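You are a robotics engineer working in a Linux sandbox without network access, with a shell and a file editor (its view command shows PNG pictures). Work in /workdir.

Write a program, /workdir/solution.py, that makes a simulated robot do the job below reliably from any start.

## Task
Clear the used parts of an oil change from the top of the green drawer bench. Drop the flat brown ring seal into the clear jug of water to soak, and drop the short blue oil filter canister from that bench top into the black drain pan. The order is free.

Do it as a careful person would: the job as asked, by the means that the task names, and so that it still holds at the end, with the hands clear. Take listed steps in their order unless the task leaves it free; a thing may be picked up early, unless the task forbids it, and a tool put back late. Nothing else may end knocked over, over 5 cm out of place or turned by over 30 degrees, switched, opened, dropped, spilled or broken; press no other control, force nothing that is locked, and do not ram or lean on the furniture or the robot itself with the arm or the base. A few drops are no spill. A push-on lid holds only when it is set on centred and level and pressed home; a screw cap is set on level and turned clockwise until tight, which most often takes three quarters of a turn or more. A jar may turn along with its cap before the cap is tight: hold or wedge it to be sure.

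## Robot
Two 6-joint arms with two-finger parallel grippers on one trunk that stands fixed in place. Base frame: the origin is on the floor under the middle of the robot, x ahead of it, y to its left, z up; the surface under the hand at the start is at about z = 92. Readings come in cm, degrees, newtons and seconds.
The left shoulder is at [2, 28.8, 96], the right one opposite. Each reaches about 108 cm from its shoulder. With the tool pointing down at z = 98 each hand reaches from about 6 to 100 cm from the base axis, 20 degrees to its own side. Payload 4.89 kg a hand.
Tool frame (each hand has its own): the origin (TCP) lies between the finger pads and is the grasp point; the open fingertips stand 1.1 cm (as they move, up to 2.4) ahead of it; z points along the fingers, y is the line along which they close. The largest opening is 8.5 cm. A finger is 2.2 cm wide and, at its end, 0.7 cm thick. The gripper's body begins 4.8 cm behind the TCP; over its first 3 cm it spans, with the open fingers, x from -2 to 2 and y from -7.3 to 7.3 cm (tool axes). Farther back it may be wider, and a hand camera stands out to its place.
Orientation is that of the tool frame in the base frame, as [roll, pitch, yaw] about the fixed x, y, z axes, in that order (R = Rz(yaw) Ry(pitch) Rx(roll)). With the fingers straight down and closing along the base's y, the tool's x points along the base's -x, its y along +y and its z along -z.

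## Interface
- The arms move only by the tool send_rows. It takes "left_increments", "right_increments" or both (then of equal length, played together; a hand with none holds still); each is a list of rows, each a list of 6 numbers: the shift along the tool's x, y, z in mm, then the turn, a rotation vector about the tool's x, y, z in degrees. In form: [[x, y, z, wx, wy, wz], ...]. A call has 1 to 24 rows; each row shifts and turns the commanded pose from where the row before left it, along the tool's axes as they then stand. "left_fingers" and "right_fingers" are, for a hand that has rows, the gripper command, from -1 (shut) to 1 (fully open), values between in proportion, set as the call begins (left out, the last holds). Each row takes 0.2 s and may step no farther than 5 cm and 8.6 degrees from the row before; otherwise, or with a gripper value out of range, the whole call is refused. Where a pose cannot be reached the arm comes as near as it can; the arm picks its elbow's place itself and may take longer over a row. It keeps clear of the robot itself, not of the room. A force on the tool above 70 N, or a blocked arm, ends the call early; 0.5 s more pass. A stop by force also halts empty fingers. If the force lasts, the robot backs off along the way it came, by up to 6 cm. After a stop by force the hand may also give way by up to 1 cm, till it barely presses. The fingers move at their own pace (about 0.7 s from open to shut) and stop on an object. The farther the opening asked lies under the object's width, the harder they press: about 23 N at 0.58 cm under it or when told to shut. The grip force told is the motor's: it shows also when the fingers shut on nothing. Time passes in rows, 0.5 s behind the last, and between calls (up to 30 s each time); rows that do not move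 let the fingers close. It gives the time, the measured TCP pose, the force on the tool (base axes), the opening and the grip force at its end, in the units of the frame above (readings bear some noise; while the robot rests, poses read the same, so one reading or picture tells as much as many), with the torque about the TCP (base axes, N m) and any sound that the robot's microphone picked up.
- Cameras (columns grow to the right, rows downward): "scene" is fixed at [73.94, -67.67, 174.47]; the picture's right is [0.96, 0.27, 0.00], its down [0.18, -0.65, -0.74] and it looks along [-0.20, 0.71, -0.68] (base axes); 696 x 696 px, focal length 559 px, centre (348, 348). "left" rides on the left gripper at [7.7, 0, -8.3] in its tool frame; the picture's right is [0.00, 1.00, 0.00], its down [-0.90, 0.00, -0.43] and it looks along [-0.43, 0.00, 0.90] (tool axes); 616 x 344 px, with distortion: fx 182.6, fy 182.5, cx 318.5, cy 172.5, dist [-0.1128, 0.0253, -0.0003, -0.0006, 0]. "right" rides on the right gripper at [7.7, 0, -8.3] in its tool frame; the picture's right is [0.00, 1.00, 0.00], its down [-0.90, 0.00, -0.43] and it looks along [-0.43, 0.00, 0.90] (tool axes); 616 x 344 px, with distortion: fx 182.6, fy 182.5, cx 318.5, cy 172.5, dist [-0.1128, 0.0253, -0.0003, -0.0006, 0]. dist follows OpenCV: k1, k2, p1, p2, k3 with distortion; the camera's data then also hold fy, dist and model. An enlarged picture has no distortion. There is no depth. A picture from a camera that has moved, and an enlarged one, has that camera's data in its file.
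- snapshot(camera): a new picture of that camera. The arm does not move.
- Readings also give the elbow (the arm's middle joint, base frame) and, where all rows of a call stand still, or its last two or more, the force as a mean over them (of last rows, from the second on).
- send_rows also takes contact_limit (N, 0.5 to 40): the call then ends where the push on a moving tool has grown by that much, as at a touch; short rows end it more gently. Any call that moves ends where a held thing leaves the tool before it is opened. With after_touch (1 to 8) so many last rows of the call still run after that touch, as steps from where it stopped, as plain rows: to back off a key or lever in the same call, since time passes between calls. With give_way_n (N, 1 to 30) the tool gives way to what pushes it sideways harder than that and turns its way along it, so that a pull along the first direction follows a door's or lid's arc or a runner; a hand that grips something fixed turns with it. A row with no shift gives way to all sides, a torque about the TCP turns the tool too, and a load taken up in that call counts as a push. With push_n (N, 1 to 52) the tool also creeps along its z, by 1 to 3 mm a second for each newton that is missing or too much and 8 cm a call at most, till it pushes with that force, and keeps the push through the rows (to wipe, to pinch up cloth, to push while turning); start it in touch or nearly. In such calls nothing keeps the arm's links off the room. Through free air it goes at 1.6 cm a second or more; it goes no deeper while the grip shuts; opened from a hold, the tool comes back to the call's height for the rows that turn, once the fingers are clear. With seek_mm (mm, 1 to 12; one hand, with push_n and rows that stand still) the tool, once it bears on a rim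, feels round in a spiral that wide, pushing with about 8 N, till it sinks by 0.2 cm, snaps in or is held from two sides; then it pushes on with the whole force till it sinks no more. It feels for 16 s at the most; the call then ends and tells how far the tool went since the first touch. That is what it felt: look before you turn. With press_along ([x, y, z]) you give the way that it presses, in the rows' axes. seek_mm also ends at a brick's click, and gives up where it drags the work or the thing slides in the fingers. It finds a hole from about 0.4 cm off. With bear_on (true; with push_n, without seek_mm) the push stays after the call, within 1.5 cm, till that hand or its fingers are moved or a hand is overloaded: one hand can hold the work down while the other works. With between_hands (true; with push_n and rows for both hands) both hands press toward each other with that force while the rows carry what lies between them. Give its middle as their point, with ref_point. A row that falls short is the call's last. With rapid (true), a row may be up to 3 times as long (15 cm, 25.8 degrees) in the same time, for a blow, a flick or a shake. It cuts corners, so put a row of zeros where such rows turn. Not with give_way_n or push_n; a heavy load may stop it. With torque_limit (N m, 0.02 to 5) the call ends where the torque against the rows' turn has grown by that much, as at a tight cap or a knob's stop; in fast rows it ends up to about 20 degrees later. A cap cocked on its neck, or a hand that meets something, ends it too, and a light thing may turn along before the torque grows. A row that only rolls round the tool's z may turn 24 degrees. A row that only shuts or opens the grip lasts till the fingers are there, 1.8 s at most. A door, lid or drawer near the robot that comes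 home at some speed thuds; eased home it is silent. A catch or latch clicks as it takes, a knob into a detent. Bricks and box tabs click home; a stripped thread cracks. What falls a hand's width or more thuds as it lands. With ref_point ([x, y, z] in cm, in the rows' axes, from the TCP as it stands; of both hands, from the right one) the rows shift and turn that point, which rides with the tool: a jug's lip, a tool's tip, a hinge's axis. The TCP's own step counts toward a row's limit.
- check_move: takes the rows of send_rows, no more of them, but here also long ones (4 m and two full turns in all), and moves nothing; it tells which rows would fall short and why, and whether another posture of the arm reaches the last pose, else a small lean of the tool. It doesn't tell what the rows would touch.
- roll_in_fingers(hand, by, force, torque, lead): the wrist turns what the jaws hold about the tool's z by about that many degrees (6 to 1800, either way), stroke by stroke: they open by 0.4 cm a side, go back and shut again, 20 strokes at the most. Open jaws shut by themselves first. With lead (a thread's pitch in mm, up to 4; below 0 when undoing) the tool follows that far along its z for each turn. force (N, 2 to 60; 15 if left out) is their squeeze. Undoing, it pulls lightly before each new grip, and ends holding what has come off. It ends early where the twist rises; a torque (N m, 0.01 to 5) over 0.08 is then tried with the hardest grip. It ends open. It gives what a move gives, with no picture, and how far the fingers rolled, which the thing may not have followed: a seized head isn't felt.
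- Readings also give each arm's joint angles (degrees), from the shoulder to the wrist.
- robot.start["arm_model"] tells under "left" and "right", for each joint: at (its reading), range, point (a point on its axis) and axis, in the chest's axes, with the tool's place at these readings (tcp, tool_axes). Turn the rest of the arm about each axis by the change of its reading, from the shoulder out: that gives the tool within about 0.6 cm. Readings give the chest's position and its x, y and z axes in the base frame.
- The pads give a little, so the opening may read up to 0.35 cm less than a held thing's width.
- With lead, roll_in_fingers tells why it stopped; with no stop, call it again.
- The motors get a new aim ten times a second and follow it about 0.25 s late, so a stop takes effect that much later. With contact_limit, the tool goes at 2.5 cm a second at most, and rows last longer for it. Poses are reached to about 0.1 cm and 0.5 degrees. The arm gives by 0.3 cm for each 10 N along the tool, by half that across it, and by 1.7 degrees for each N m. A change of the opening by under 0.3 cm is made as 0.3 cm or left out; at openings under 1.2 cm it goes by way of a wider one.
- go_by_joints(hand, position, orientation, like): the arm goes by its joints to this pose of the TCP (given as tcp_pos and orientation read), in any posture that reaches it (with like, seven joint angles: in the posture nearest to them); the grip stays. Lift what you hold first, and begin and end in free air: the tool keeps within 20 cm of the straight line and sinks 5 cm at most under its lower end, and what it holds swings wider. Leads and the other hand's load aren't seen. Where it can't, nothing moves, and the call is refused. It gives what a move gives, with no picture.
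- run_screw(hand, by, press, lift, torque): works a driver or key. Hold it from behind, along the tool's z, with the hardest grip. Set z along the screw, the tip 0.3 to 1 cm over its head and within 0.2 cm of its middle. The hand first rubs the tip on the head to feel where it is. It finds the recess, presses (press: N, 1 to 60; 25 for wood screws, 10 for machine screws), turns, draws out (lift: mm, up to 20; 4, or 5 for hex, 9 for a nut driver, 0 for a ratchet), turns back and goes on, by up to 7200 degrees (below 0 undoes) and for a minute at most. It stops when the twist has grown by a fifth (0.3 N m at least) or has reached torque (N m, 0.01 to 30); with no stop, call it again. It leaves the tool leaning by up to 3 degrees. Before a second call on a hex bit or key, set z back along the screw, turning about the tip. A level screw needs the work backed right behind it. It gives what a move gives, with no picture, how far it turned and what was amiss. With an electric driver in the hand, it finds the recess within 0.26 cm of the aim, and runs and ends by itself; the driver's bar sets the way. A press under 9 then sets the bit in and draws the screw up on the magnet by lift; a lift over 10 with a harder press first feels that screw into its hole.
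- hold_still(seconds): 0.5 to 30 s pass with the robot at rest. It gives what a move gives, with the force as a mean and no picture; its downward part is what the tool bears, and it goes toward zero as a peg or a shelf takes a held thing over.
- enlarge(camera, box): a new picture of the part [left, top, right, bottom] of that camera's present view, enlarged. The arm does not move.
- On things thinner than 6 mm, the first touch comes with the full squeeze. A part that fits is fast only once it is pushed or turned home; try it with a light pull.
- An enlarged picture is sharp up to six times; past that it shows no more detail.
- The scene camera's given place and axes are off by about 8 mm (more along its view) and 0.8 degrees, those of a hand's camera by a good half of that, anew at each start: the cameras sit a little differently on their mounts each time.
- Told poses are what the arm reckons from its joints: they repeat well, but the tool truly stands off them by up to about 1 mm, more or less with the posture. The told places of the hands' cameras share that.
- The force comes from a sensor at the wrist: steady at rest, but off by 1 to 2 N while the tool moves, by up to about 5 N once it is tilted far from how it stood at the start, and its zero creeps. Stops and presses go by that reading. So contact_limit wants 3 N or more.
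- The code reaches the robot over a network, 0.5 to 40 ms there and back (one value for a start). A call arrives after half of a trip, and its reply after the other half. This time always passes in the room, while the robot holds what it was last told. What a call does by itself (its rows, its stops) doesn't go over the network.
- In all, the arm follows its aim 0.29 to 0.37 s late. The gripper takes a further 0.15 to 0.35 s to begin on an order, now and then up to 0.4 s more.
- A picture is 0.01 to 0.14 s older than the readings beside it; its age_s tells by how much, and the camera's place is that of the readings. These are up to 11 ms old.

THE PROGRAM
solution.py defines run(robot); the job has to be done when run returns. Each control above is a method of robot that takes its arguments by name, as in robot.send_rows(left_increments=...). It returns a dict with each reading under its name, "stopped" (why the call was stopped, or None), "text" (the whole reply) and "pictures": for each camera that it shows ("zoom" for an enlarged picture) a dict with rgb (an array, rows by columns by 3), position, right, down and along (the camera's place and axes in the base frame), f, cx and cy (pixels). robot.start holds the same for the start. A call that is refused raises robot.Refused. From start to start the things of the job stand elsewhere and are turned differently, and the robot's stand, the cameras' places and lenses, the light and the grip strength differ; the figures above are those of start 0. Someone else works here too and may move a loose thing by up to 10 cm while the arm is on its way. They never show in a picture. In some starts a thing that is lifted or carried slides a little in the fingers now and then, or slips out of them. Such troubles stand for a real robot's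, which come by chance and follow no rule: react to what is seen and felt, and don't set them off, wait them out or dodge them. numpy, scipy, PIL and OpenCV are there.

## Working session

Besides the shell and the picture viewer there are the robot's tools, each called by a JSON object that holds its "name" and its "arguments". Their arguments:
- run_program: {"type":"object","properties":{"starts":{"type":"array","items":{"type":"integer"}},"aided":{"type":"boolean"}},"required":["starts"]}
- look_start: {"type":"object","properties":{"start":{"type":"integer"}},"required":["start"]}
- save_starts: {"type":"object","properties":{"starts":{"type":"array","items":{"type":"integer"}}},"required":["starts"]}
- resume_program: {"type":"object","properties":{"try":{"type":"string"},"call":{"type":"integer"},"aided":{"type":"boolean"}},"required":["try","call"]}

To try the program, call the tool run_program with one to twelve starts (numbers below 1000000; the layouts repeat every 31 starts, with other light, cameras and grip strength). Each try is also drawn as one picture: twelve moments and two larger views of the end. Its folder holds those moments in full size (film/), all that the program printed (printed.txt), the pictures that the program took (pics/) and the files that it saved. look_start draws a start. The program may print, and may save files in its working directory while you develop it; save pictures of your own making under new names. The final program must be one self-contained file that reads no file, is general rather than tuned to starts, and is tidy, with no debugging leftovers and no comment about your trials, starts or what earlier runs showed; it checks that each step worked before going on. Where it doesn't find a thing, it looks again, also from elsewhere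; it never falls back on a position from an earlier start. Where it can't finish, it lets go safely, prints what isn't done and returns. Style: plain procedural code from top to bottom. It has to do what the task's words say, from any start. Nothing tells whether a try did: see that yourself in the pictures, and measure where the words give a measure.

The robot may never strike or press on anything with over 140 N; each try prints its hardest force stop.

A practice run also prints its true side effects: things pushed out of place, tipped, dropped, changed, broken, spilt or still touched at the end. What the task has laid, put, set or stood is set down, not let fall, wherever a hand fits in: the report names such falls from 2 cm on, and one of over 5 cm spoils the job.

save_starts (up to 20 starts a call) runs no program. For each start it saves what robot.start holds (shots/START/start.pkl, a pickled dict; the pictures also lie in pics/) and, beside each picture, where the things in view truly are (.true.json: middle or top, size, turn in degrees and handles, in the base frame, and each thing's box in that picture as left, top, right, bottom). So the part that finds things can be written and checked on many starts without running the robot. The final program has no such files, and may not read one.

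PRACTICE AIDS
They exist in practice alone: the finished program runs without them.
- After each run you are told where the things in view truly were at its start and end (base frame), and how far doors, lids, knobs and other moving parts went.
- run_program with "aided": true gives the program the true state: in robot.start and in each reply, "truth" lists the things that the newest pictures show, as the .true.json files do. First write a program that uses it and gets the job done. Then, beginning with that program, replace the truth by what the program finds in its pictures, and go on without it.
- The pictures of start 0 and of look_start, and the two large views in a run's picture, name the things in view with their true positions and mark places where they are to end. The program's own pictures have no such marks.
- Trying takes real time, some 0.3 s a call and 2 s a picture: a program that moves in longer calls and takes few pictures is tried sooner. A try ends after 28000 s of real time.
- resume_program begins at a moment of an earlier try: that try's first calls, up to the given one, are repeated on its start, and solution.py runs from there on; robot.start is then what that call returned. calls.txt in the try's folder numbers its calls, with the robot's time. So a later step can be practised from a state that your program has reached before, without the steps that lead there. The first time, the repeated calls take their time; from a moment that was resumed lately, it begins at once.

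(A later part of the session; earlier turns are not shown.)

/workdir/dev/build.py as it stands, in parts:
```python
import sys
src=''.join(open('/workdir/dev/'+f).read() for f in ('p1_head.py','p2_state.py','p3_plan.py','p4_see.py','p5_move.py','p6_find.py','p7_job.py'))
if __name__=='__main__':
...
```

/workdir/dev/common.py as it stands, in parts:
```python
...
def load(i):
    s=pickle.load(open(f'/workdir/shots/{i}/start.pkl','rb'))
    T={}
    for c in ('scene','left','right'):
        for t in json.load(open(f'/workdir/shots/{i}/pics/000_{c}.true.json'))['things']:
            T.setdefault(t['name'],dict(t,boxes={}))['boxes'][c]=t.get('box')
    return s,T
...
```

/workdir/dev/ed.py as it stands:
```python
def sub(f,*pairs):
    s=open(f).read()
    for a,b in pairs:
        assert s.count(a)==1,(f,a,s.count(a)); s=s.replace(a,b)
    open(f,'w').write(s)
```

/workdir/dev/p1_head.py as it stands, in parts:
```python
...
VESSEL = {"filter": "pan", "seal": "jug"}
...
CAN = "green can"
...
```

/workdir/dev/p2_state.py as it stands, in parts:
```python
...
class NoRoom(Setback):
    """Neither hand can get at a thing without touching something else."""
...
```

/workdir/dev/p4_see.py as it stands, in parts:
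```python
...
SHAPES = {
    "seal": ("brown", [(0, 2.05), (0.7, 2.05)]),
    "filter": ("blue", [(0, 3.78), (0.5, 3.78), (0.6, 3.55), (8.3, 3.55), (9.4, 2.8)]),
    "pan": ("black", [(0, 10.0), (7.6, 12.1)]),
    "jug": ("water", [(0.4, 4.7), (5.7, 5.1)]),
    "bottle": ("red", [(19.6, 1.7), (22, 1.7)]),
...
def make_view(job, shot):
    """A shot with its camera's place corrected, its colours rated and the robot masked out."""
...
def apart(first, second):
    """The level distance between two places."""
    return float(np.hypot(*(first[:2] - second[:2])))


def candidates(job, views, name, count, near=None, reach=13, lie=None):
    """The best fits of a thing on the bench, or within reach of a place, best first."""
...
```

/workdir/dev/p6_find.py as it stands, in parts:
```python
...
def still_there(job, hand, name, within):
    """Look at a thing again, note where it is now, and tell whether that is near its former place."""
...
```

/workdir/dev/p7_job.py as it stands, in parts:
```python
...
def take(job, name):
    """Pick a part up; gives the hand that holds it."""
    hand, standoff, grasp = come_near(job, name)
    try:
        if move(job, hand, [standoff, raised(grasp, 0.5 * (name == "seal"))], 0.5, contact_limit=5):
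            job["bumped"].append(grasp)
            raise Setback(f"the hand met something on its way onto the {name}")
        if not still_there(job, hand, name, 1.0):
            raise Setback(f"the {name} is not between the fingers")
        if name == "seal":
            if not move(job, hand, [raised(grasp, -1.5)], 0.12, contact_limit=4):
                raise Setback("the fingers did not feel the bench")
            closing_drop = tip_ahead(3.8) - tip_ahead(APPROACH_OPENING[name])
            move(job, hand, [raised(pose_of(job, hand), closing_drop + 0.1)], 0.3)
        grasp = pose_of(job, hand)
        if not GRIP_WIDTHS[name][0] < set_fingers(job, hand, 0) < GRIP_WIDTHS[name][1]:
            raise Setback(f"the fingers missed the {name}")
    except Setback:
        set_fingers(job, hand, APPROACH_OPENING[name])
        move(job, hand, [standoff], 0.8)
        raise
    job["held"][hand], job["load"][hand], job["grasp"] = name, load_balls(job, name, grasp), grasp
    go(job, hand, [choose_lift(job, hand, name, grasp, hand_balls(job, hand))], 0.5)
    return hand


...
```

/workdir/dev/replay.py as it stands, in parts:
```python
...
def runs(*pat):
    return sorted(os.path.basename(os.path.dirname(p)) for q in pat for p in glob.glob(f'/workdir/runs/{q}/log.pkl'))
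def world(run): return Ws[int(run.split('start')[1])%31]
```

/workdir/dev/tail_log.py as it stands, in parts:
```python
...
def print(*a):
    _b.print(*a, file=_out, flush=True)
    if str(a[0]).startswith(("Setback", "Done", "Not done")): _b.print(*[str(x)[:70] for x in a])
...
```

```bash
cd /workdir/runs; for s in 1240 1247 1249 1252 1259 1264 1261; do echo "=== $s"; grep -E "green can" 020_start$s/dev.txt | grep -v Setback | cut -c1-100 | head -$([ $s = 1264 -o $s = 1247 ] && echo 16 || echo 0); grep -E "^LOOK.*green" 020_start$s/dev.txt | awk '{printf "%s:%s/%s ", $2,$7,$NF}'; echo; done; echo; grep -E "^(SURVEY|LOOK|Setback|GRASP|  SOUND|    seal|  fingers|  move)" 020_start1243/dev.txt | sed -n '/dropped the seal/,$p' | cut -c1-150 | tail -38; cat ../dev/t_show.py
```

```text
=== 1240
30:0.45/q0.74 32:0.64/q0.53 72:0.57/q0.68 74:0.45/q0.57 
=== 1247
    green can [84.41 21.86] lie None s1.39 q0.74
    green can [83.91 21.19] lie None s1.12 q0.66
    green can [84.43 21.97] lie None s1.21 q0.72
GRASP green can left [ 84.43  21.97 114.3   -1.22  13.43   0.  ] standoff [ 82.43  22.01 122.56] gap
LOOK 30 left green can moved 0.58 [84.12 21.48] lie None s0.53 q0.70
LOOK 32 left green can moved 0.71 [84.81 21.63] lie None s0.42 q0.65
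    green can [73.81 24.1 ] lie None s1.95 q0.95
    green can [73.82 24.11] lie None s1.68 q0.95
    green can [73.84 24.12] lie None s2.06 q0.95
GRASP green can left [ 73.84  24.12 114.3    0.36  13.77   0.  ] standoff [ 71.91  24.11 122.58] gap
LOOK 72 left green can moved 0.16 [73.81 24.28] lie None s0.65 q0.88
LOOK 74 left green can moved 1.25 [75.05 24.43] lie None s0.30 q0.60
    green can [73.85 24.11] lie None s1.95 q0.95
GRASP green can left [ 73.85  24.11 114.3    0.36  13.77   0.  ] standoff [ 71.91  24.1  122.58] gap
LOOK 84 left green can moved 0.22 [73.82 24.33] lie None s0.65 q0.86
LOOK 86 left green can moved 1.01 [74.83 24.35] lie None s0.33 q0.63
30:0.58/q0.70 32:0.71/q0.65 72:0.16/q0.88 74:1.25/q0.60 84:0.22/q0.86 86:1.01/q0.63 96:0.21/q0.88 98:1.29/q0.58 108:0.08/q0.87 110:1.03/q0.65 120:0.27/q0.87 122:1.30/q0.66 132:0.25/q0.88 134:0.94/q0.63 
=== 1249
30:0.28/q0.77 32:0.53/q0.50 72:0.27/q0.71 74:0.18/q0.41 
=== 1252
34:0.72/q0.81 36:0.22/q0.57 60:0.44/q0.75 62:0.40/q0.52 
=== 1259
30:0.34/q0.67 32:0.62/q0.52 72:0.86/q0.78 74:0.09/q0.70 
=== 1264
    green can [84.53  1.56] lie None s1.25 q0.77
    green can [84.53  1.59] lie None s1.22 q0.73
    green can [84.54  1.51] lie None s1.12 q0.71
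GRASP green can right [ 84.54   1.51 114.3   16.34  25.1    0.  ] standoff [ 81.14   0.51 122.03] ga
LOOK 30 right green can moved 0.12 [84.46  1.6 ] lie None s0.33 q0.76
LOOK 32 right green can moved 0.15 [84.61  1.63] lie None s0.32 q0.55
    green can [69.75  6.45] lie None s1.55 q0.72
    green can [69.73  6.23] lie None s1.89 q0.83
    green can [69.66  6.47] lie None s1.54 q0.81
GRASP green can left [ 69.66   6.47 114.3  -11.49  28.37   0.  ] standoff [ 65.52   7.32 121.68] gap
LOOK 72 left green can moved 0.90 [68.77  6.6 ] lie None s0.40 q0.74
LOOK 74 left green can moved 2.50 [71.06  5.61] lie None s0.33 q0.57
    green can [69.74  6.19] lie None s1.79 q0.82
GRASP green can left [ 69.74   6.19 114.3  -11.49  28.37   0.  ] standoff [ 65.6    7.03 121.68] gap
LOOK 84 left green can moved 1.04 [68.77  6.55] lie None s0.46 q0.74
LOOK 86 left green can moved 2.60 [71.17  5.56] lie None s0.34 q0.56
30:0.12/q0.76 32:0.15/q0.55 72:0.90/q0.74 74:2.50/q0.57 84:1.04/q0.74 86:2.60/q0.56 96:1.09/q0.73 98:2.59/q0.56 108:1.00/q0.74 110:2.38/q0.55 120:0.97/q0.73 122:2.42/q0.55 132:1.05/q0.74 134:2.59/q0.54 144:0.95/q0.73 146:2.45/q0.52 156:1.00/q0.73 158:2.58/q0.58 168:1.09/q0.72 170:2.47/q0.60 180:0.97/q0.73 182:2.49/q0.55 192:0.99/q0.74 194:2.37/q0.55 204:1.04/q0.73 206:2.59/q0.57 216:0.90/q0.74 218:2.47/q0.56 228:1.03/q0.74 230:2.40/q0.61 240:1.06/q0.74 242:2.37/q0.55 
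=== 1261
34:0.32/q0.70 36:1.04/q0.65 

  fingers right 8.5 -> 8.53 force 0.0 [-1.0, 0.3, -0.6]
SURVEY 44 t=294 wall 102.8 {'left': [0.31, 0.25, 0.59], 'right': [0.34, -0.17, -0.25]}
    seal [ 55.91 -23.24] lie None s0.79 q0.89
GRASP seal right [  55.77  -23.93   94.31 -101.62  -30.      0.  ] standoff [ 54.91 -28.09 101.67] gap 1.1
  fingers right 6.6 -> 6.65 force 0.1 [-0.5, -0.4, -0.1]
LOOK 46 right seal moved 0.31 [ 55.88 -22.93] lie None s0.99 q0.84
  move t=316.3 right [  55.76  -23.73   94.79 -101.75  -30.1     0.09] off [ 0.02 -0.11 -0.02] w 6.65 F [-2.1, 1.3, -1.2] 
LOOK 48 right seal moved 0.10 [ 55.89 -23.03] lie None s1.39 q0.99
  move t=318.6 right [  55.77  -23.76   94.44 -101.75  -30.1     0.09] off [ 0.03 -0.14  1.63] w 6.65 F [-1.2, 1.2, -0.2] stopped in row 8 (right hand
  fingers right 0 -> 4.15 force 19.5 [-2.0, 1.2, -1.4]
  move t=325.8 right [  55.84  -24.95   97.05 -101.75  -29.9     0.09] off [ 0.07 -0.01  0.03] w 4.15 F [-1.5, 1.5, -1.0] 
Setback: the right hand has no free way with the seal
  move t=327.1 right [  55.92  -25.34   97.83 -101.25  -29.9     0.09] off [-14.08 -13.34  -3.69] w 1.12 F [-2.0, 1.7, -1.1] stopped in row 3 (right h
  fingers right 0 -> 0.0 force 15.8 [-2.1, 1.5, -1.3]
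Setback: the seal slipped out of the fingers
  fingers right 8.5 -> 8.53 force 0.1 [-0.5, -0.1, -0.1]
SURVEY 56 t=378 wall 102.8 {'left': [0.31, 0.25, 0.59], 'right': [0.34, -0.17, -0.28]}
GRASP filter right [55.78 -5.45 98.2   0.    0.    0.  ] standoff [ 55.78  -5.45 106.7 ] gap 5.2
  fingers right 8.5 -> 8.53 force 0.0 [-0.6, -0.1, -0.6]
LOOK 58 right filter moved 0.17 [55.62 -5.51] lie None s2.14 q1.00
  move t=397.7 right [55.66 -5.5  98.17  0.3   0.3   0.1 ] off [ 0.04  0.01 -0.03] w 8.53 F [-0.6, 0.4, 0.2] 
LOOK 60 right filter moved 0.19 [55.59 -5.32] lie None s0.42 q0.65
  fingers right 0 -> 7.55 force 19.4 [-0.3, -0.3, 0.1]
  move t=402.7 right [ 55.65  -5.54 100.09   0.3    0.3    0.1 ] off [-0.01 -0.04 -0.08] w 7.55 F [-0.6, -0.4, -3.2] 
  move t=408.2 right [ 54.45 -29.94 109.87   0.1    0.2   -0.2 ] off [-0.06  0.09  0.1 ] w 7.55 F [-0.8, 0.0, -3.2] 
LOOK 62 right pan moved 0.37 [ 54.72 -29.73] lie None s0.42 q0.59
  move t=416.1 right [ 54.54 -30.03  98.57  -0.4    0.3    0.2 ] off [ 0.03 -0.    0.5 ] w 7.55 F [-0.3, -0.4, -1.6] stopped in row 16 (right hand): t
  fingers right 0 -> 7.55 force 20.1 [-0.3, -0.5, -1.9]
  fingers right 8.5 -> 8.53 force 0.1 [-0.2, -0.7, 0.8]
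SURVEY 70 t=465 wall 102.8 {'left': [0.31, 0.25, 0.59], 'right': [0.34, -0.17, -0.28]}
Setback: the seal is not in sight
SURVEY 78 t=506 wall 102.8 {'left': [0.31, 0.25, 0.59], 'right': [0.37, -0.17, -0.28]}
Setback: the seal is not in sight
SURVEY 86 t=546 wall 102.8 {'left': [0.31, 0.25, 0.59], 'right': [0.34, -0.17, -0.25]}
Setback: the seal is not in sight
SURVEY 94 t=589 wall 102.8 {'left': [0.31, 0.25, 0.59], 'right': [0.34, -0.17, -0.28]}
Setback: the seal is not in sight
SURVEY 102 t=631 wall 102.8 {'left': [0.31, 0.25, 0.59], 'right': [0.34, -0.17, -0.28]}
from common import *
import sys
ims=[]
for a in sys.argv[2:]:
    run,idx=a.split(':'); L=pickle.load(open(f'/workdir/runs/{run}/log.pkl','rb'))
    for k in idx.split(','):
        k,_,j=k.partition('.')
        for s in (L[int(k)]['shots'] if not j else [L[int(k)]['shots'][int(j)]]):
            im=s['rgb'].copy()
            if im.shape[0]>400: im=cv2.resize(im,(346,346),interpolation=cv2.INTER_AREA)
            cv2.putText(im,f"{run} {k} {s['camera']}",(4,14),0,0.45,(255,0,255),1); ims.append(im)
sheet(ims,int(sys.argv[1]),'/workdir/dev/a.png')
```

```bash
cd /workdir/dev; python3 t_show.py 2 020_start1264:71.0,73.0 020_start1246:38.0,41.0 020_start1253:26.0,29.0; grep -E "^(SURVEY|Setback)" ../runs/020_start1246/dev.txt ../runs/020_start1253/dev.txt | cut -c1-90
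```

```text
../runs/020_start1246/dev.txt:SURVEY 8 t=44 wall 98.2 {'left': [0.26, 0.11, -0.45], 'right
../runs/020_start1246/dev.txt:Setback: the filter slipped out of the fingers
../runs/020_start1246/dev.txt:SURVEY 20 t=114 wall 98.2 {'left': [0.26, 0.08, -0.5], 'righ
../runs/020_start1246/dev.txt:Setback: dropped the seal in the pan for the test
../runs/020_start1246/dev.txt:SURVEY 32 t=198 wall 98.2 {'left': [0.25, 0.08, -0.45], 'rig
../runs/020_start1246/dev.txt:SURVEY 46 t=282 wall 98.2 {'left': [0.25, 0.08, -0.45], 'rig
../runs/020_start1246/dev.txt:Setback: the seal is not in sight
../runs/020_start1246/dev.txt:SURVEY 54 t=318 wall 98.2 {'left': [0.25, 0.08, -0.45], 'rig
../runs/020_start1246/dev.txt:Setback: the seal is not in sight
../runs/020_start1246/dev.txt:SURVEY 62 t=355 wall 98.2 {'left': [0.26, 0.08, -0.45], 'rig
../runs/020_start1246/dev.txt:Setback: the seal is not in sight
../runs/020_start1246/dev.txt:SURVEY 70 t=392 wall 98.2 {'left': [0.26, 0.08, -0.45], 'rig
../runs/020_start1246/dev.txt:Setback: the seal is not in sight
../runs/020_start1246/dev.txt:SURVEY 78 t=428 wall 98.2 {'left': [0.26, 0.08, -0.45], 'rig
../runs/020_start1253/dev.txt:SURVEY 8 t=44 wall 97.2 {'left': [0.11, 0.51, -0.25], 'right
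../runs/020_start1253/dev.txt:SURVEY 22 t=133 wall 97.2 {'left': [0.11, 0.51, -0.25], 'rig
../runs/020_start1253/dev.txt:Setback: dropped the seal in the pan for the test
../runs/020_start1253/dev.txt:SURVEY 34 t=218 wall 97.2 {'left': [0.09, 0.5, -0.25], 'righ
../runs/020_start1253/dev.txt:Setback: the seal is not in sight
../runs/020_start1253/dev.txt:SURVEY 42 t=256 wall 97.2 {'left': [0.09, 0.5, -0.25], 'righ
../runs/020_start1253/dev.txt:Setback: the seal is not in sight
../runs/020_start1253/dev.txt:SURVEY 50 t=295 wall 97.8 {'left': [0.11, 0.48, -0.25], 'rig
../runs/020_start1253/dev.txt:Setback: the seal is not in sight
../runs/020_start1253/dev.txt:SURVEY 58 t=334 wall 97.2 {'left': [0.09, 0.48, -0.25], 'rig
../runs/020_start1253/dev.txt:Setback: the seal is not in sight
../runs/020_start1253/dev.txt:SURVEY 66 t=373 wall 97.2 {'left': [0.11, 0.48, -0.25], 'rig
```

View /workdir/dev/a.png

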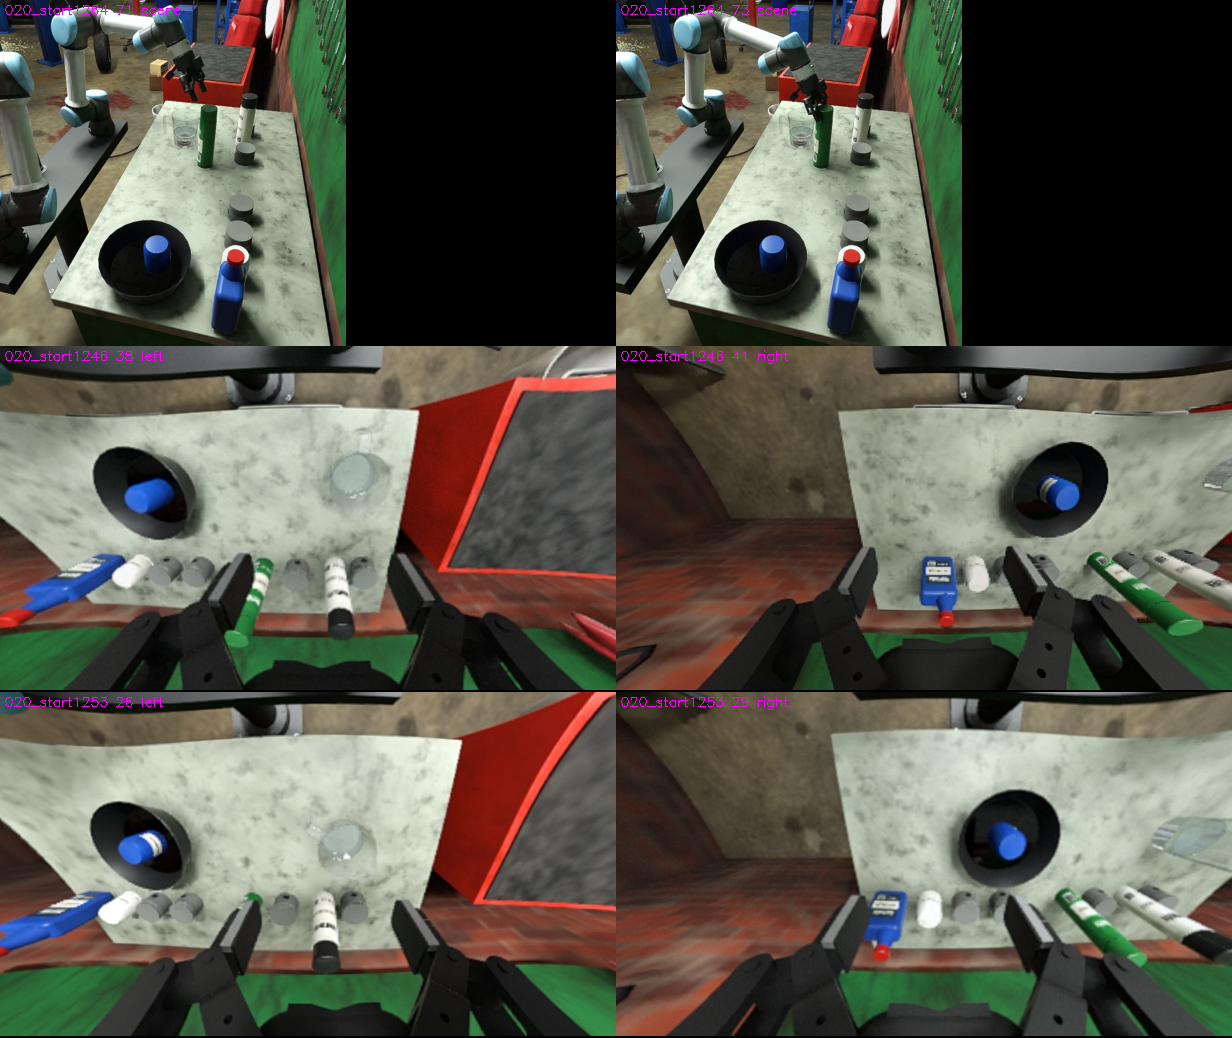

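```bash
cd /workdir/dev; export OMP_NUM_THREADS=1; python3 t_show.py 2 020_start1264:70,72 020_start1247:70.0,72.0; cat > t_cross.py <<'E'
from t_plan import *
rng=np.random.default_rng(0); out=[]
for i,W in enumerate(Ws):
    ds=[]
    for k in range(400):
        a=rng.uniform(0,2*np.pi); p=np.array(W['seal'])+(k>0)*rng.uniform(4,10)*np.array([np.cos(a),np.sin(a)])
        if k and (apart(p,W['pan'])<16 or apart(p,W['jug'])<10): continue
        ds.append(np.linalg.norm(np.linspace(p,W['jug'],50)-W['pan'],axis=1).min())
    out.append('%d:%.0f/%.0f%%'%(i,ds[0],100*np.mean(np.array(ds)<13)))
print(*out)
E
python3 t_cross.py
```

```text
0:32/0% 1:33/0% 2:26/0% 3:45/0% 4:19/0% 5:56/0% 6:26/0% 7:26/0% 8:52/0% 9:28/0% 10:45/0% 11:48/0% 12:28/0% 13:25/0% 14:36/0% 15:39/0% 16:35/0% 17:70/0% 18:29/0% 19:49/0% 20:48/0% 21:48/0% 22:35/0% 23:42/0% 24:40/0% 25:38/0% 26:26/0% 27:22/0% 28:52/0% 29:36/0% 30:46/0%
```

View /workdir/dev/a.png

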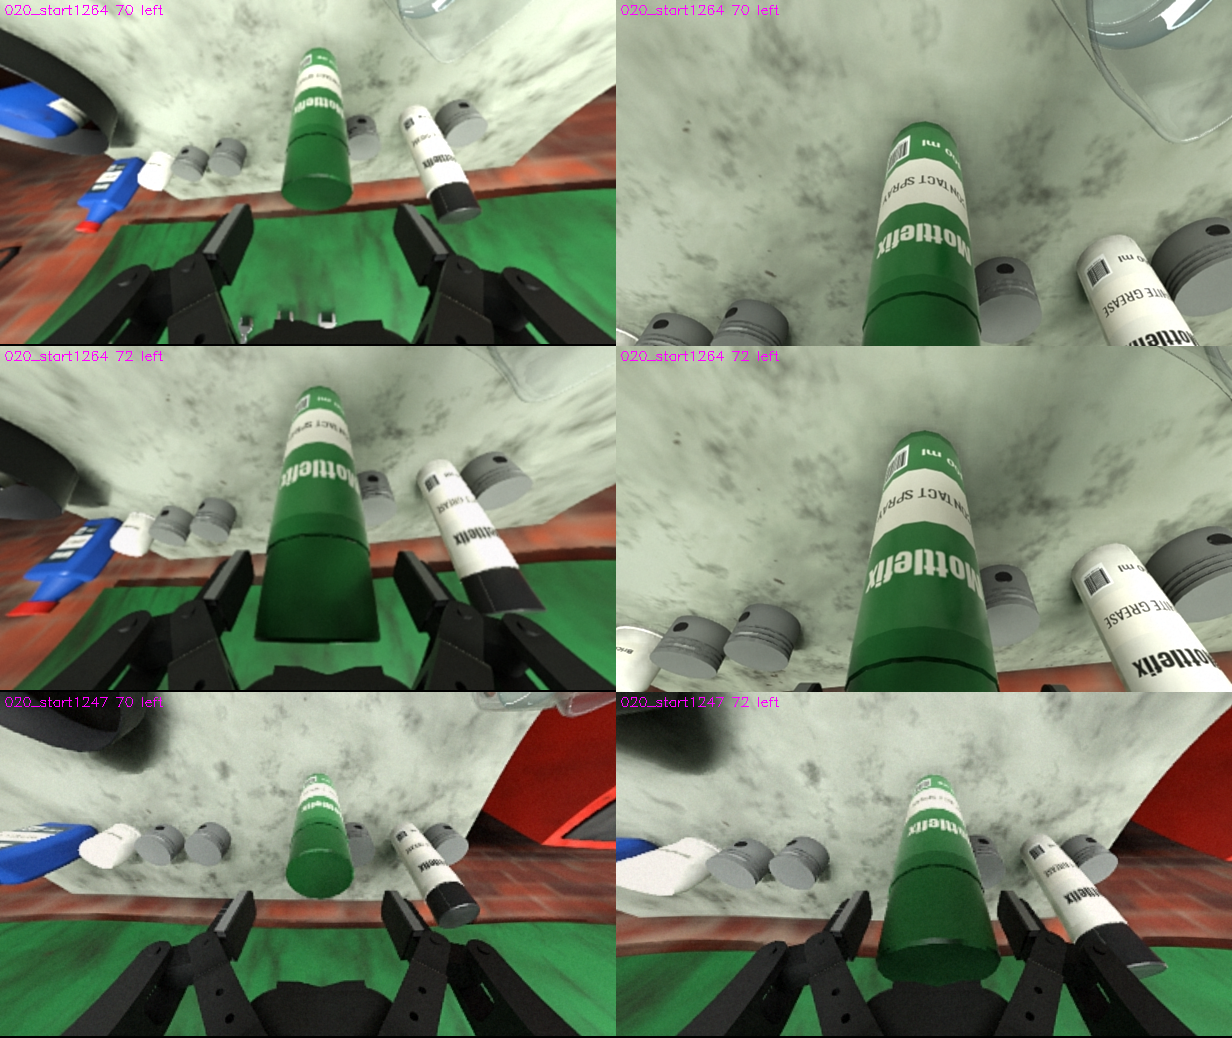

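```bash
cd /workdir/dev; export OMP_NUM_THREADS=1; cat replay.py | head -30; grep -h -A8 "contact spray" ../shots/*/pics/*scene.true.json 2>/dev/null | head -5 | cut -c1-300; python3 - <<'E'
import glob,json
for f in glob.glob('/workdir/shots/*/**/*.true.json',recursive=True):
    d=json.load(open(f)); L=d if isinstance(d,list) else d.get('things',d)
    hit=[t for t in L if 'contact spray' in str(t)]
    if hit: print(hit[0]); break
E
```

```text
import pickle,glob,sys,build,re,os
exec(build.src)
np.set_printoptions(precision=2,suppress=True,linewidth=220)
Ws=pickle.load(open('/workdir/dev/worlds.pkl','rb'))
def surveys(run):
    """yield (index, job, survey shots, close shots)"""
    L=pickle.load(open(f'/workdir/runs/{run}/log.pkl','rb'))
    for k in range(len(L)-6):
        cams=[(e['shots'][0]['camera'],len(e['shots'])) for e in L[k:k+7]]
        if cams==[('left',1)]*3+[('right',1)]*3+[('scene',1)]:
            close=[]
            j=k+7
            while j<len(L) and len(L[j]['shots'])==2 and L[j]['shots'][0]['pose'][2]>BENCH_Z+32:
                close.append(L[j]['shots']); j+=1
            yield k,{'camera error':L[k+6]['err'],'things':{},'clutter':[]},[e['shots'][0] for e in L[k:k+7]],close
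def runs(*pat):
    return sorted(os.path.basename(os.path.dirname(p)) for q in pat for p in glob.glob(f'/workdir/runs/{q}/log.pkl'))
def world(run): return Ws[int(run.split('start')[1])%31]
{"time_s": 0.0, "things": [{"name": "shaft seal", "centre": [40.4, 6.6, 92.3], "size": [4.2, 4.0, 0.7], "yaw": -19.0, "tilt": 0, "foot_top_z": [92.0, 92.7], "box": [350, 372, 372, 393]}, {"name": "top-up jug", "centre": [51.2, 36.9, 99.2], "size": [17.3, 12.0, 14.5], "yaw": -123.0, "tilt": 0, "foot_
--
{"time_s": 0.0, "things": [{"name": "shaft seal", "centre": [45.5, 4.2, 92.3], "size": [4.2, 4.0, 0.7], "yaw": -45.0, "tilt": 0, "foot_top_z": [92.0, 92.7], "box": [310, 372, 331, 390]}, {"name": "top-up jug", "centre": [48.8, 51.1, 99.2], "size": [17.3, 12.0, 14.5], "yaw": -23.0, "tilt": 0, "foot_t
--
{"time_s": 0.0, "things": [{"name": "shaft seal", "centre": [53.3, -5.0, 92.3], "size": [4.2, 4.0, 0.7], "yaw": 108.0, "tilt": 0, "foot_top_z": [92.0, 92.7], "box": [280, 404, 308, 429]}, {"name": "top-up jug", "centre": [47.6, 11.1, 99.2], "size": [17.3, 12.0, 14.5], "yaw": -45.0, "tilt": 0, "foot_
{'name': 'contact spray can', 'centre': [74.2, 4.3, 104.7], 'size': [6.4, 6.1, 25.5], 'yaw': -104.0, 'tilt': 0, 'foot_top_z': [92.0, 117.5], 'box': [548, 278, 638, 417]}
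```

```bash
cd /workdir/dev; export OMP_NUM_THREADS=1; cat > t_canfit.py <<'E'
from replay import *
cases=[]
for run in runs('020*'):
    L=pickle.load(open(f'/workdir/runs/{run}/log.pkl','rb'))
    idx=[int(m) for m in re.findall(r'LOOK (\d+) \w+ green can',open(f'/workdir/runs/{run}/dev.txt').read())][:4]
    for n,k in enumerate(idx):
        e=L[k-2]; job={'camera error':e['err'],'bench':np.array([[110,-60],[110,63],[30,63],[30,-60]],np.float32)}
        V=[make_view(job,s) for s in e['shots']+L[k-1]['shots']]
        ref=np.r_[world(run)['gcan'],92] if n<2 else L[idx[2]-2]['things'][CAN]['at']
        cases.append((n,job,V,ref))
for prof,col in (([(0,3.1),(25.5,3.1)],'green and white'),([(0,3.0),(25.5,3.0)],'green and white'),([(0,3.1),(20,3.1),(25.5,2.9)],'green and white'),([(0,3.05),(19.5,3.05),(19.6,2.85),(25.5,2.85)],'green and white'),([(0,3.05),(25.5,2.85)],'green')):
    SHAPES[CAN]=(col,prof); R={0:[],1:[]}
    for n,job,V,ref in cases:
        f=candidates(job,V,CAN,3,ref)[0]; R[n%2].append([*(f['at']-ref)[:2],f['share']])
    print(prof,col)
    for k in R: a=np.array(R[k]); print('  dx',a[:,0].round(1),'|dy| %.1f q %.2f'%(abs(a[:,1]).max(),a[:,2].mean()))
E
python3 t_canfit.py
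```

```text
[(0, 3.1), (25.5, 3.1)] green and white
  dx [ 0.1 -0.3 -0.1 -0.   0.   0.3 -0.   0.4  0.2  0.5 -0.3  0.2 -0.9] |dy| 0.7 q 0.75
  dx [0.6 0.1 0.7 1.6 0.6 6.2 0.  0.9 0.7 0.5 1.4 0.4 1.4] |dy| 1.2 q 0.55
[(0, 3.0), (25.5, 3.0)] green and white
  dx [ 0.1 -0.3 -0.  -0.   0.   0.1 -0.1  0.4 -0.1  0.2 -0.3 -0.1 -0.7] |dy| 0.5 q 0.74
  dx [0.4 0.1 0.5 0.2 0.2 0.6 0.2 0.6 0.1 0.4 1.1 0.2 1.3] |dy| 0.9 q 0.57
[(0, 3.1), (20, 3.1), (25.5, 2.9)] green and white
  dx [ 0.3 -0.3  0.2 -0.   0.1  0.4  0.1  0.5 -0.3  0.1 -0.1 -0.1  0.1] |dy| 0.5 q 0.77
  dx [0.7 0.4 0.8 1.2 0.2 0.8 0.6 1.1 0.5 0.6 0.8 0.1 0.8] |dy| 0.7 q 0.57
[(0, 3.05), (19.5, 3.05), (19.6, 2.85), (25.5, 2.85)] green and white
  dx [ 0.4 -0.4  0.1 -0.   0.3  0.4  0.1  0.4 -0.1  0.  -0.2 -0.3  0.1] |dy| 0.5 q 0.77
  dx [0.6 0.6 0.6 1.  0.4 0.8 0.4 0.9 0.3 0.5 1.3 0.3 0.8] |dy| 0.7 q 0.58
[(0, 3.05), (25.5, 2.85)] green
  dx [ 0.4 -0.  -0.1 -0.   0.2  0.4 -0.1  0.5 -0.3  0.1 -0.2 -0.5 -0.6] |dy| 0.5 q 0.72
  dx [ 1.1  0.6  0.4  0.6  6.9  0.9  0.4  1.3 -0.3  0.2  0.7 -0.5 -0.8] |dy| 3.7 q 0.48
```

```bash
cd /workdir/dev; python3 - <<'E'
from ed import sub
sub('p4_see.py',('[(0, 3.1), (25.5, 3.1)]','[(0, 3.05), (20, 3.05), (25.5, 2.9)]'))
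sub('p7_job.py',('        if not still_there(job, hand, name, 1.0):','        if name in VESSEL and not still_there(job, hand, name, 1.0):'))
E
cat > tail_hard.py <<'E'


_cg = choose_grasp
def choose_grasp(job, name):
    if name == "filter" and job["can home"] is None and CAN in job["things"]:
        raise NoRoom("forced: no room")
    return _cg(job, name)
E
python3 build.py tail_log.py tail_hard.py; cd ../runs; for s in 1240 1249 1252 1259; do echo "== $s"; grep "    green can" 020_start$s/dev.txt | awk '{printf "%s %s | ", $3,$4}'; echo; done; grep -A14 "GRASP green" 020_start1240/dev.txt | cut -c1-160 | head -15
```

```text
1062 lines
== 1240
[78.81 23.62] | [78.93 23.71] | [78.82 23.57] | [66.13 54.1 | [66.03 53.98] | [66.26 54.48] | [78.42 23.73] | 
== 1249
[79.12 25.91] | [79.17 26.02] | [79.05 25.85] | [65.7 41.91] | [65.93 42.09] | [65.77 42.1 | [78.77 26.14] | 
== 1252
[78.73 20.79] | [78.62 20.77] | [78.69 20.73] | [65.79 48.31] | [65.77 48.3 | [78.07 21.21] | 
== 1259
[79.17 28.7 | [79.16 28.82] | [79.18 28.74] | [ 65.78 | [ 65.82 | [ 65.79 | [78.62 29.35] | 
GRASP green can left [ 78.82  23.57 114.3   -2.54   4.96   0.  ] standoff [ 78.09  23.6  122.77] gap 12.6
  fingers left 8.5 -> 8.52 force 0.0 [0.0, 0.0, 0.3]
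LOOK 30 left green can moved 0.45 [79.26 23.6 ] lie None s0.49 q0.74
  move t=179.9 left [ 79.34  23.58 114.23  -2.59   5.4    0.1 ] off [ 0.08 -0.02 -0.07] w 8.52 F [-0.3, 0.0, 1.0] 
LOOK 32 left green can moved 0.64 [79.9 23.6] lie None s0.32 q0.53
  fingers left 0 -> 6.36 force 31.7 [-1.4, -0.5, 2.9]
  move t=185.1 left [ 79.37  23.59 116.02  -2.6    5.4    0.  ] off [ 0.03  0.01 -0.21] w 6.36 F [0.2, 0.0, -4.1] 
  move t=192.7 left [ 66.05  54.05 120.65  -2.68   5.1    0.2 ] off [ 0.05  0.05 -0.08] w 6.36 F [-0.7, -0.9, -3.3] 
  move t=196.9 left [ 65.93  53.95 114.4   -2.6    5.8   -0.  ] off [-0.07 -0.05  0.77] w 6.36 F [0.1, -0.3, -2.1] stopped in row 19 (left hand): the force on t
  fingers left 0 -> 6.36 force 30.5 [-0.3, -0.3, -2.7]
  fingers left 8.5 -> 8.52 force 0.1 [0.2, -0.5, 0.0]
SURVEY 40 t=242 wall 103.2 {'left': [-0.16, -0.14, -1.04], 'right': [-0.02, 0.0, -0.42]}
    jug [47.7  51.63] lie None s2.00 q1.00
    filter [93.42 24.12] lie None s4.37 q0.99
    pan [ 56.91 -25.97] lie None s1.55 q0.89
```

{"name": "run_program", "arguments": {"starts": [1264,1247,1271,1295,1292,1273,1272,1280]}}

```text
start 1264: the program ran to its end; ended at 451 s after 200 calls; force stops 0; side effects: none; picture: runs/021_start1264/film.png
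truly, at the start (base frame, cm): shaft seal middle [41.0, -13.6, 92.3], turned -141.0 degrees; top-up jug middle [56.7, 20.4, 99.2], turned 178.0 degrees; spin-on oil filter middle [98.9, 4.2, 96.7], turned 120.0 degrees; drain pan middle [60.8, -48.1, 95.8], turned -83.0 degrees
truly, at the end (base frame, cm): top-up jug middle [56.7, 20.4, 99.2], turned 178.0 degrees; spin-on oil filter middle [63.5, -45.8, 97.1], turned 125.0 degrees; drain pan middle [60.8, -48.1, 95.8], turned -83.0 degrees
truly, parts that move: green bench upper right drawer slides from 0 (shut) to 400 (open) mm: 0 at the start, 0 to 0 on the way, 0 at the end; green bench lower right drawer slides from 0 (shut) to 400 (open) mm: 0 at the start, 0 to 0 on the way, 0 at the end; green bench upper left drawer slides from 0 (shut) to 400 (open) mm: 0 at the start, 0 to 0 on the way, 0 at the end
Setback: forced: no room
Done: the filter is in the pan.
Done: the seal is in the jug.

start 1247: the program ran to its end; ended at 584 s after 266 calls; force stops 0; side effects: none; picture: runs/021_start1247/film.png
truly, at the start (base frame, cm): shaft seal middle [41.8, 11.4, 92.3], turned 176.0 degrees; top-up jug middle [53.1, 53.0, 99.2], turned 160.0 degrees; spin-on oil filter middle [96.6, -3.4, 96.7], turned -77.0 degrees; drain pan middle [53.3, -11.8, 95.8], turned 127.0 degrees
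truly, at the end (base frame, cm): top-up jug middle [53.1, 53.0, 99.2], turned 160.0 degrees; spin-on oil filter middle [53.7, -12.3, 97.1], turned -93.0 degrees; drain pan middle [53.3, -11.8, 95.8], turned 127.0 degrees
truly, parts that move: green bench upper left drawer slides from 0 (shut) to 400 (open) mm: 0 at the start, 0 to 0 on the way, 0 at the end; green bench lower left drawer slides from 0 (shut) to 400 (open) mm: 0 at the start, 0 to 0 on the way, 0 at the end
Setback: forced: no room
Setback: the seal slipped out of the fingers
Setback: the green can slipped out of the fingers
Done: the filter is in the pan.
Done: the seal is in the jug.

start 1271: the program ran to its end; ended at 502 s after 233 calls; force stops 0; side effects: none; picture: runs/021_start1271/film.png
truly, at the start (base frame, cm): shaft seal middle [45.5, 4.2, 92.3], turned -45.0 degrees; top-up jug middle [48.8, 51.1, 99.2], turned -23.0 degrees; spin-on oil filter middle [93.2, 24.4, 96.7], turned 78.0 degrees; drain pan middle [57.0, -25.5, 95.8], turned 171.0 degrees
truly, at the end (base frame, cm): top-up jug middle [48.8, 51.1, 99.2], turned -23.0 degrees; spin-on oil filter middle [55.3, -23.5, 97.1], turned 53.0 degrees; drain pan middle [57.0, -25.5, 95.8], turned 171.0 degrees
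Setback: forced: no room
Setback: the seal slipped out of the fingers
Setback: the filter slipped out of the fingers
Done: the filter is in the pan.
Done: the seal is in the jug.

start 1295: the program ran to its end; ended at 455 s after 204 calls; force stops 0; side effects: none; picture: runs/021_start1295/film.png
truly, at the start (base frame, cm): shaft seal middle [41.0, -13.6, 92.3], turned -141.0 degrees; top-up jug middle [56.7, 20.3, 99.2], turned 178.0 degrees; spin-on oil filter middle [98.9, 4.2, 96.7], turned 120.0 degrees; drain pan middle [60.8, -48.1, 95.8], turned -83.0 degrees
truly, at the end (base frame, cm): top-up jug middle [56.7, 20.3, 99.2], turned 178.0 degrees; spin-on oil filter middle [66.1, -45.4, 97.1], turned 96.0 degrees; drain pan middle [60.9, -48.0, 95.8], turned -83.0 degrees
truly, parts that move: green bench upper right drawer slides from 0 (shut) to 400 (open) mm: 0 at the start, 0 to 0 on the way, 0 at the end; green bench lower right drawer slides from 0 (shut) to 400 (open) mm: 0 at the start, 0 to 0 on the way, 0 at the end; green bench upper left drawer slides from 0 (shut) to 400 (open) mm: 0 at the start, 0 to 0 on the way, 0 at the end
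Setback: forced: no room
Done: the filter is in the pan.
Done: the seal is in the jug.

start 1292: the program ran to its end; ended at 521 s after 230 calls; force stops 0; side effects: none; picture: runs/021_start1292/film.png
truly, at the start (base frame, cm): shaft seal middle [41.0, 27.8, 92.3], turned 16.0 degrees; top-up jug middle [64.4, 28.5, 99.2], turned 143.0 degrees; spin-on oil filter middle [99.3, -7.7, 96.7], turned -32.0 degrees; drain pan middle [52.1, -20.2, 95.8], turned -149.0 degrees
truly, at the end (base frame, cm): top-up jug middle [64.4, 28.5, 99.2], turned 143.0 degrees; spin-on oil filter middle [52.8, -20.5, 97.1], turned -46.0 degrees; drain pan middle [52.1, -20.2, 95.8], turned -149.0 degrees
truly, parts that move: green bench upper left drawer slides from 0 (shut) to 400 (open) mm: 0 at the start, 0 to 0 on the way, 0 at the end; green bench lower left drawer slides from 0 (shut) to 400 (open) mm: 0 at the start, 0 to 0 on the way, 0 at the end; green bench upper right drawer slides from 0 (shut) to 400 (open) mm: 0 at the start, 0 to 0 on the way, 0 at the end
Setback: forced: no room
Setback: the seal is not between the fingers
Done: the filter is in the pan.
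Done: the seal is in the jug.

start 1273: the program ran to its end; ended at 345 s after 155 calls; force stops 0; side effects: none; picture: runs/021_start1273/film.png
truly, at the start (base frame, cm): shaft seal middle [47.9, 12.7, 92.3], turned 113.0 degrees; top-up jug middle [63.4, 16.8, 99.2], turned 31.0 degrees; spin-on oil filter middle [92.8, -3.7, 96.7], turned 15.0 degrees; drain pan middle [58.0, -11.6, 95.8], turned 66.0 degrees
truly, at the end (base frame, cm): top-up jug middle [63.3, 16.8, 99.2], turned 31.0 degrees; spin-on oil filter middle [58.1, -11.7, 97.1], turned 18.0 degrees; drain pan middle [58.0, -11.6, 95.8], turned 66.0 degrees
truly, parts that move: green bench upper left drawer slides from 0 (shut) to 400 (open) mm: 0 at the start, 0 to 0 on the way, 0 at the end
Setback: forced: no room
Setback: the green can is no longer where it was
Done: the filter is in the pan.
Done: the seal is in the jug.

start 1272: the program ran to its end; ended at 539 s after 236 calls; force stops 0; side effects: none; picture: runs/021_start1272/film.png
truly, at the start (base frame, cm): shaft seal middle [45.0, -9.2, 92.3], turned 105.0 degrees; top-up jug middle [56.4, 10.9, 99.2], turned 135.0 degrees; spin-on oil filter middle [73.9, 10.2, 96.7], turned -2.0 degrees; drain pan middle [57.6, -39.7, 95.8], turned -165.0 degrees
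truly, at the end (base frame, cm): top-up jug middle [56.4, 10.9, 99.2], turned 135.0 degrees; spin-on oil filter middle [57.6, -39.7, 97.1], turned -19.0 degrees; drain pan middle [57.6, -39.7, 95.8], turned -165.0 degrees
truly, parts that move: green bench upper right drawer slides from 0 (shut) to 400 (open) mm: 0 at the start, 0 to 0 on the way, 0 at the end; green bench lower right drawer slides from 0 (shut) to 400 (open) mm: 0 at the start, 0 to 0 on the way, 0 at the end; green bench upper left drawer slides from 0 (shut) to 400 (open) mm: 0 at the start, 0 to 0 on the way, 0 at the end
Setback: forced: no room
Setback: the filter slipped out of the fingers
Done: the filter is in the pan.
Done: the seal is in the jug.

start 1280: the program ran to its end; ended at 587 s after 272 calls; force stops 0; side effects: none; picture: runs/021_start1280/film.png
truly, at the start (base frame, cm): shaft seal middle [38.1, 12.0, 92.3], turned -45.0 degrees; top-up jug middle [60.3, 57.2, 99.2], turned -50.0 degrees; spin-on oil filter middle [91.0, 8.0, 96.7], turned 161.0 degrees; drain pan middle [47.0, -14.8, 95.8], turned -49.0 degrees
truly, at the end (base frame, cm): top-up jug middle [60.3, 57.2, 99.2], turned -50.0 degrees; spin-on oil filter middle [47.5, -15.6, 97.1], turned 153.0 degrees; drain pan middle [47.0, -14.8, 95.8], turned -49.0 degrees
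truly, parts that move: green bench upper left drawer slides from 0 (shut) to 400 (open) mm: 0 at the start, 0 to 0 on the way, 0 at the end; green bench upper right drawer slides from 0 (shut) to 400 (open) mm: 0 at the start, 0 to 0 on the way, 0 at the end; green bench lower left drawer slides from 0 (shut) to 400 (open) mm: 0 at the start, 0 to 0 on the way, 0 at the end
Setback: forced: no room
Setback: the seal slipped out of the fingers
Setback: the green can slipped out of the fingers
Setback: the filter slipped out of the fingers
Setback: the green can slipped out of the fingers
Done: the filter is in the pan.
Done: the seal is in the jug.
```

```bash
cd /workdir/runs; for s in 1264 1247 1271 1295 1292 1272 1280; do echo -n "$s: "; grep "    green can" 021_start$s/dev.txt | sed -E 's/.*\[ *([-0-9.]+) +([-0-9.]+) *\].*/\1,\2/' | tr '\n' ' '; echo; done; grep -A14 "GRASP filter" 021_start1295/dev.txt | tail -16 | cut -c1-170
```

```text
1264: 84.48,1.54 84.52,1.56 84.49,1.52 70.,6.29 69.99,6.24 84.9,1.46 
1247: 84.12,21.41 83.93,21.12 84.06,21.32 73.77,23.82 73.78,23.72 73.89,23.76 77.86,21.94 83.9,20.71 
1271: 79.09,23.61 78.92,23.71 78.91,23.69 65.93,54.24 65.93,54.21 65.9,54.27 77.68,24.89 
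1295: 83.97,0.99 84.03,1.08 84.06,1.06 69.62,5.85 69.63,5.79 83.72,0.56 
1292: 84.35,16.28 84.37,16.22 84.36,16.24 74.18,11.92 74.31,11.83 74.2,11.99 84.28,16.53 
1272: 83.79,1.02 83.71,1.04 83.83,1.01 69.75,24.76 69.62,24.9 69.75,24.74 83.49,1.15 
1280: 78.99,25.32 78.97,25.3 78.98,25.31 66.91,32.76 67.,32.6 66.92,32.81 66.99,32.79 77.06,25.78 
--
GRASP filter right [  98.42    3.7    99.01 -135.95  -45.21    0.  ] standoff [ 93.71  -0.86 104.42] gap 4.1
  fingers right 8.5 -> 8.53 force 0.0 [0.2, -0.3, 0.3]
LOOK 44 right filter moved 0.60 [98.77  4.2 ] lie None s2.01 q1.00
  move t=289.4 right [  98.74    4.06   98.99 -136.11  -45.6     0.21] off [-0.03 -0.14 -0.02] w 8.53 F [-0.9, -2.7, -0.2] 
LOOK 46 right filter moved 0.21 [98.97  4.23] lie None s0.69 q0.70
  fingers right 0 -> 7.36 force 26.6 [-0.7, -3.0, 0.2]
  move t=294.5 right [  97.59    4.03  100.99 -136.09  -45.6     0.28] off [ 0.05 -0.03  0.  ] w 7.36 F [-0.5, -2.0, -3.8] 
  move t=306.7 right [  64.57  -48.38  110.66 -159.88  -45.3     0.28] off [-0.02  0.11  0.07] w 7.36 F [0.3, -1.5, -3.2] 
LOOK 48 right pan moved 3.35 [ 62.26 -45.35] lie None s0.08 q0.59
  move t=309.0 right [  65.82  -45.47  110.64 -160.07  -45.6     0.07] off [ 0.06 -0.12  0.05] w 7.36 F [0.5, -1.9, -3.5] 
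LOOK 50 right pan moved 0.66 [ 62.91 -45.48] lie None s0.08 q0.59
  move t=316.8 right [  65.85  -45.41   99.4  -160.    -45.8     0.49] off [ 0.09 -0.06  0.51] w 7.36 F [-0.1, -1.7, -2.6] stopped in row 16 (right hand): the force on th
  fingers right 0 -> 7.36 force 27.2 [0.3, -2.1, -2.6]
  fingers right 8.5 -> 8.53 force 0.1 [0.7, -1.9, -0.2]
SURVEY 58 t=369 wall 107.8 {'left': [0.4, -0.25, 0.05], 'right': [0.11, -0.22, 0.06]}
```

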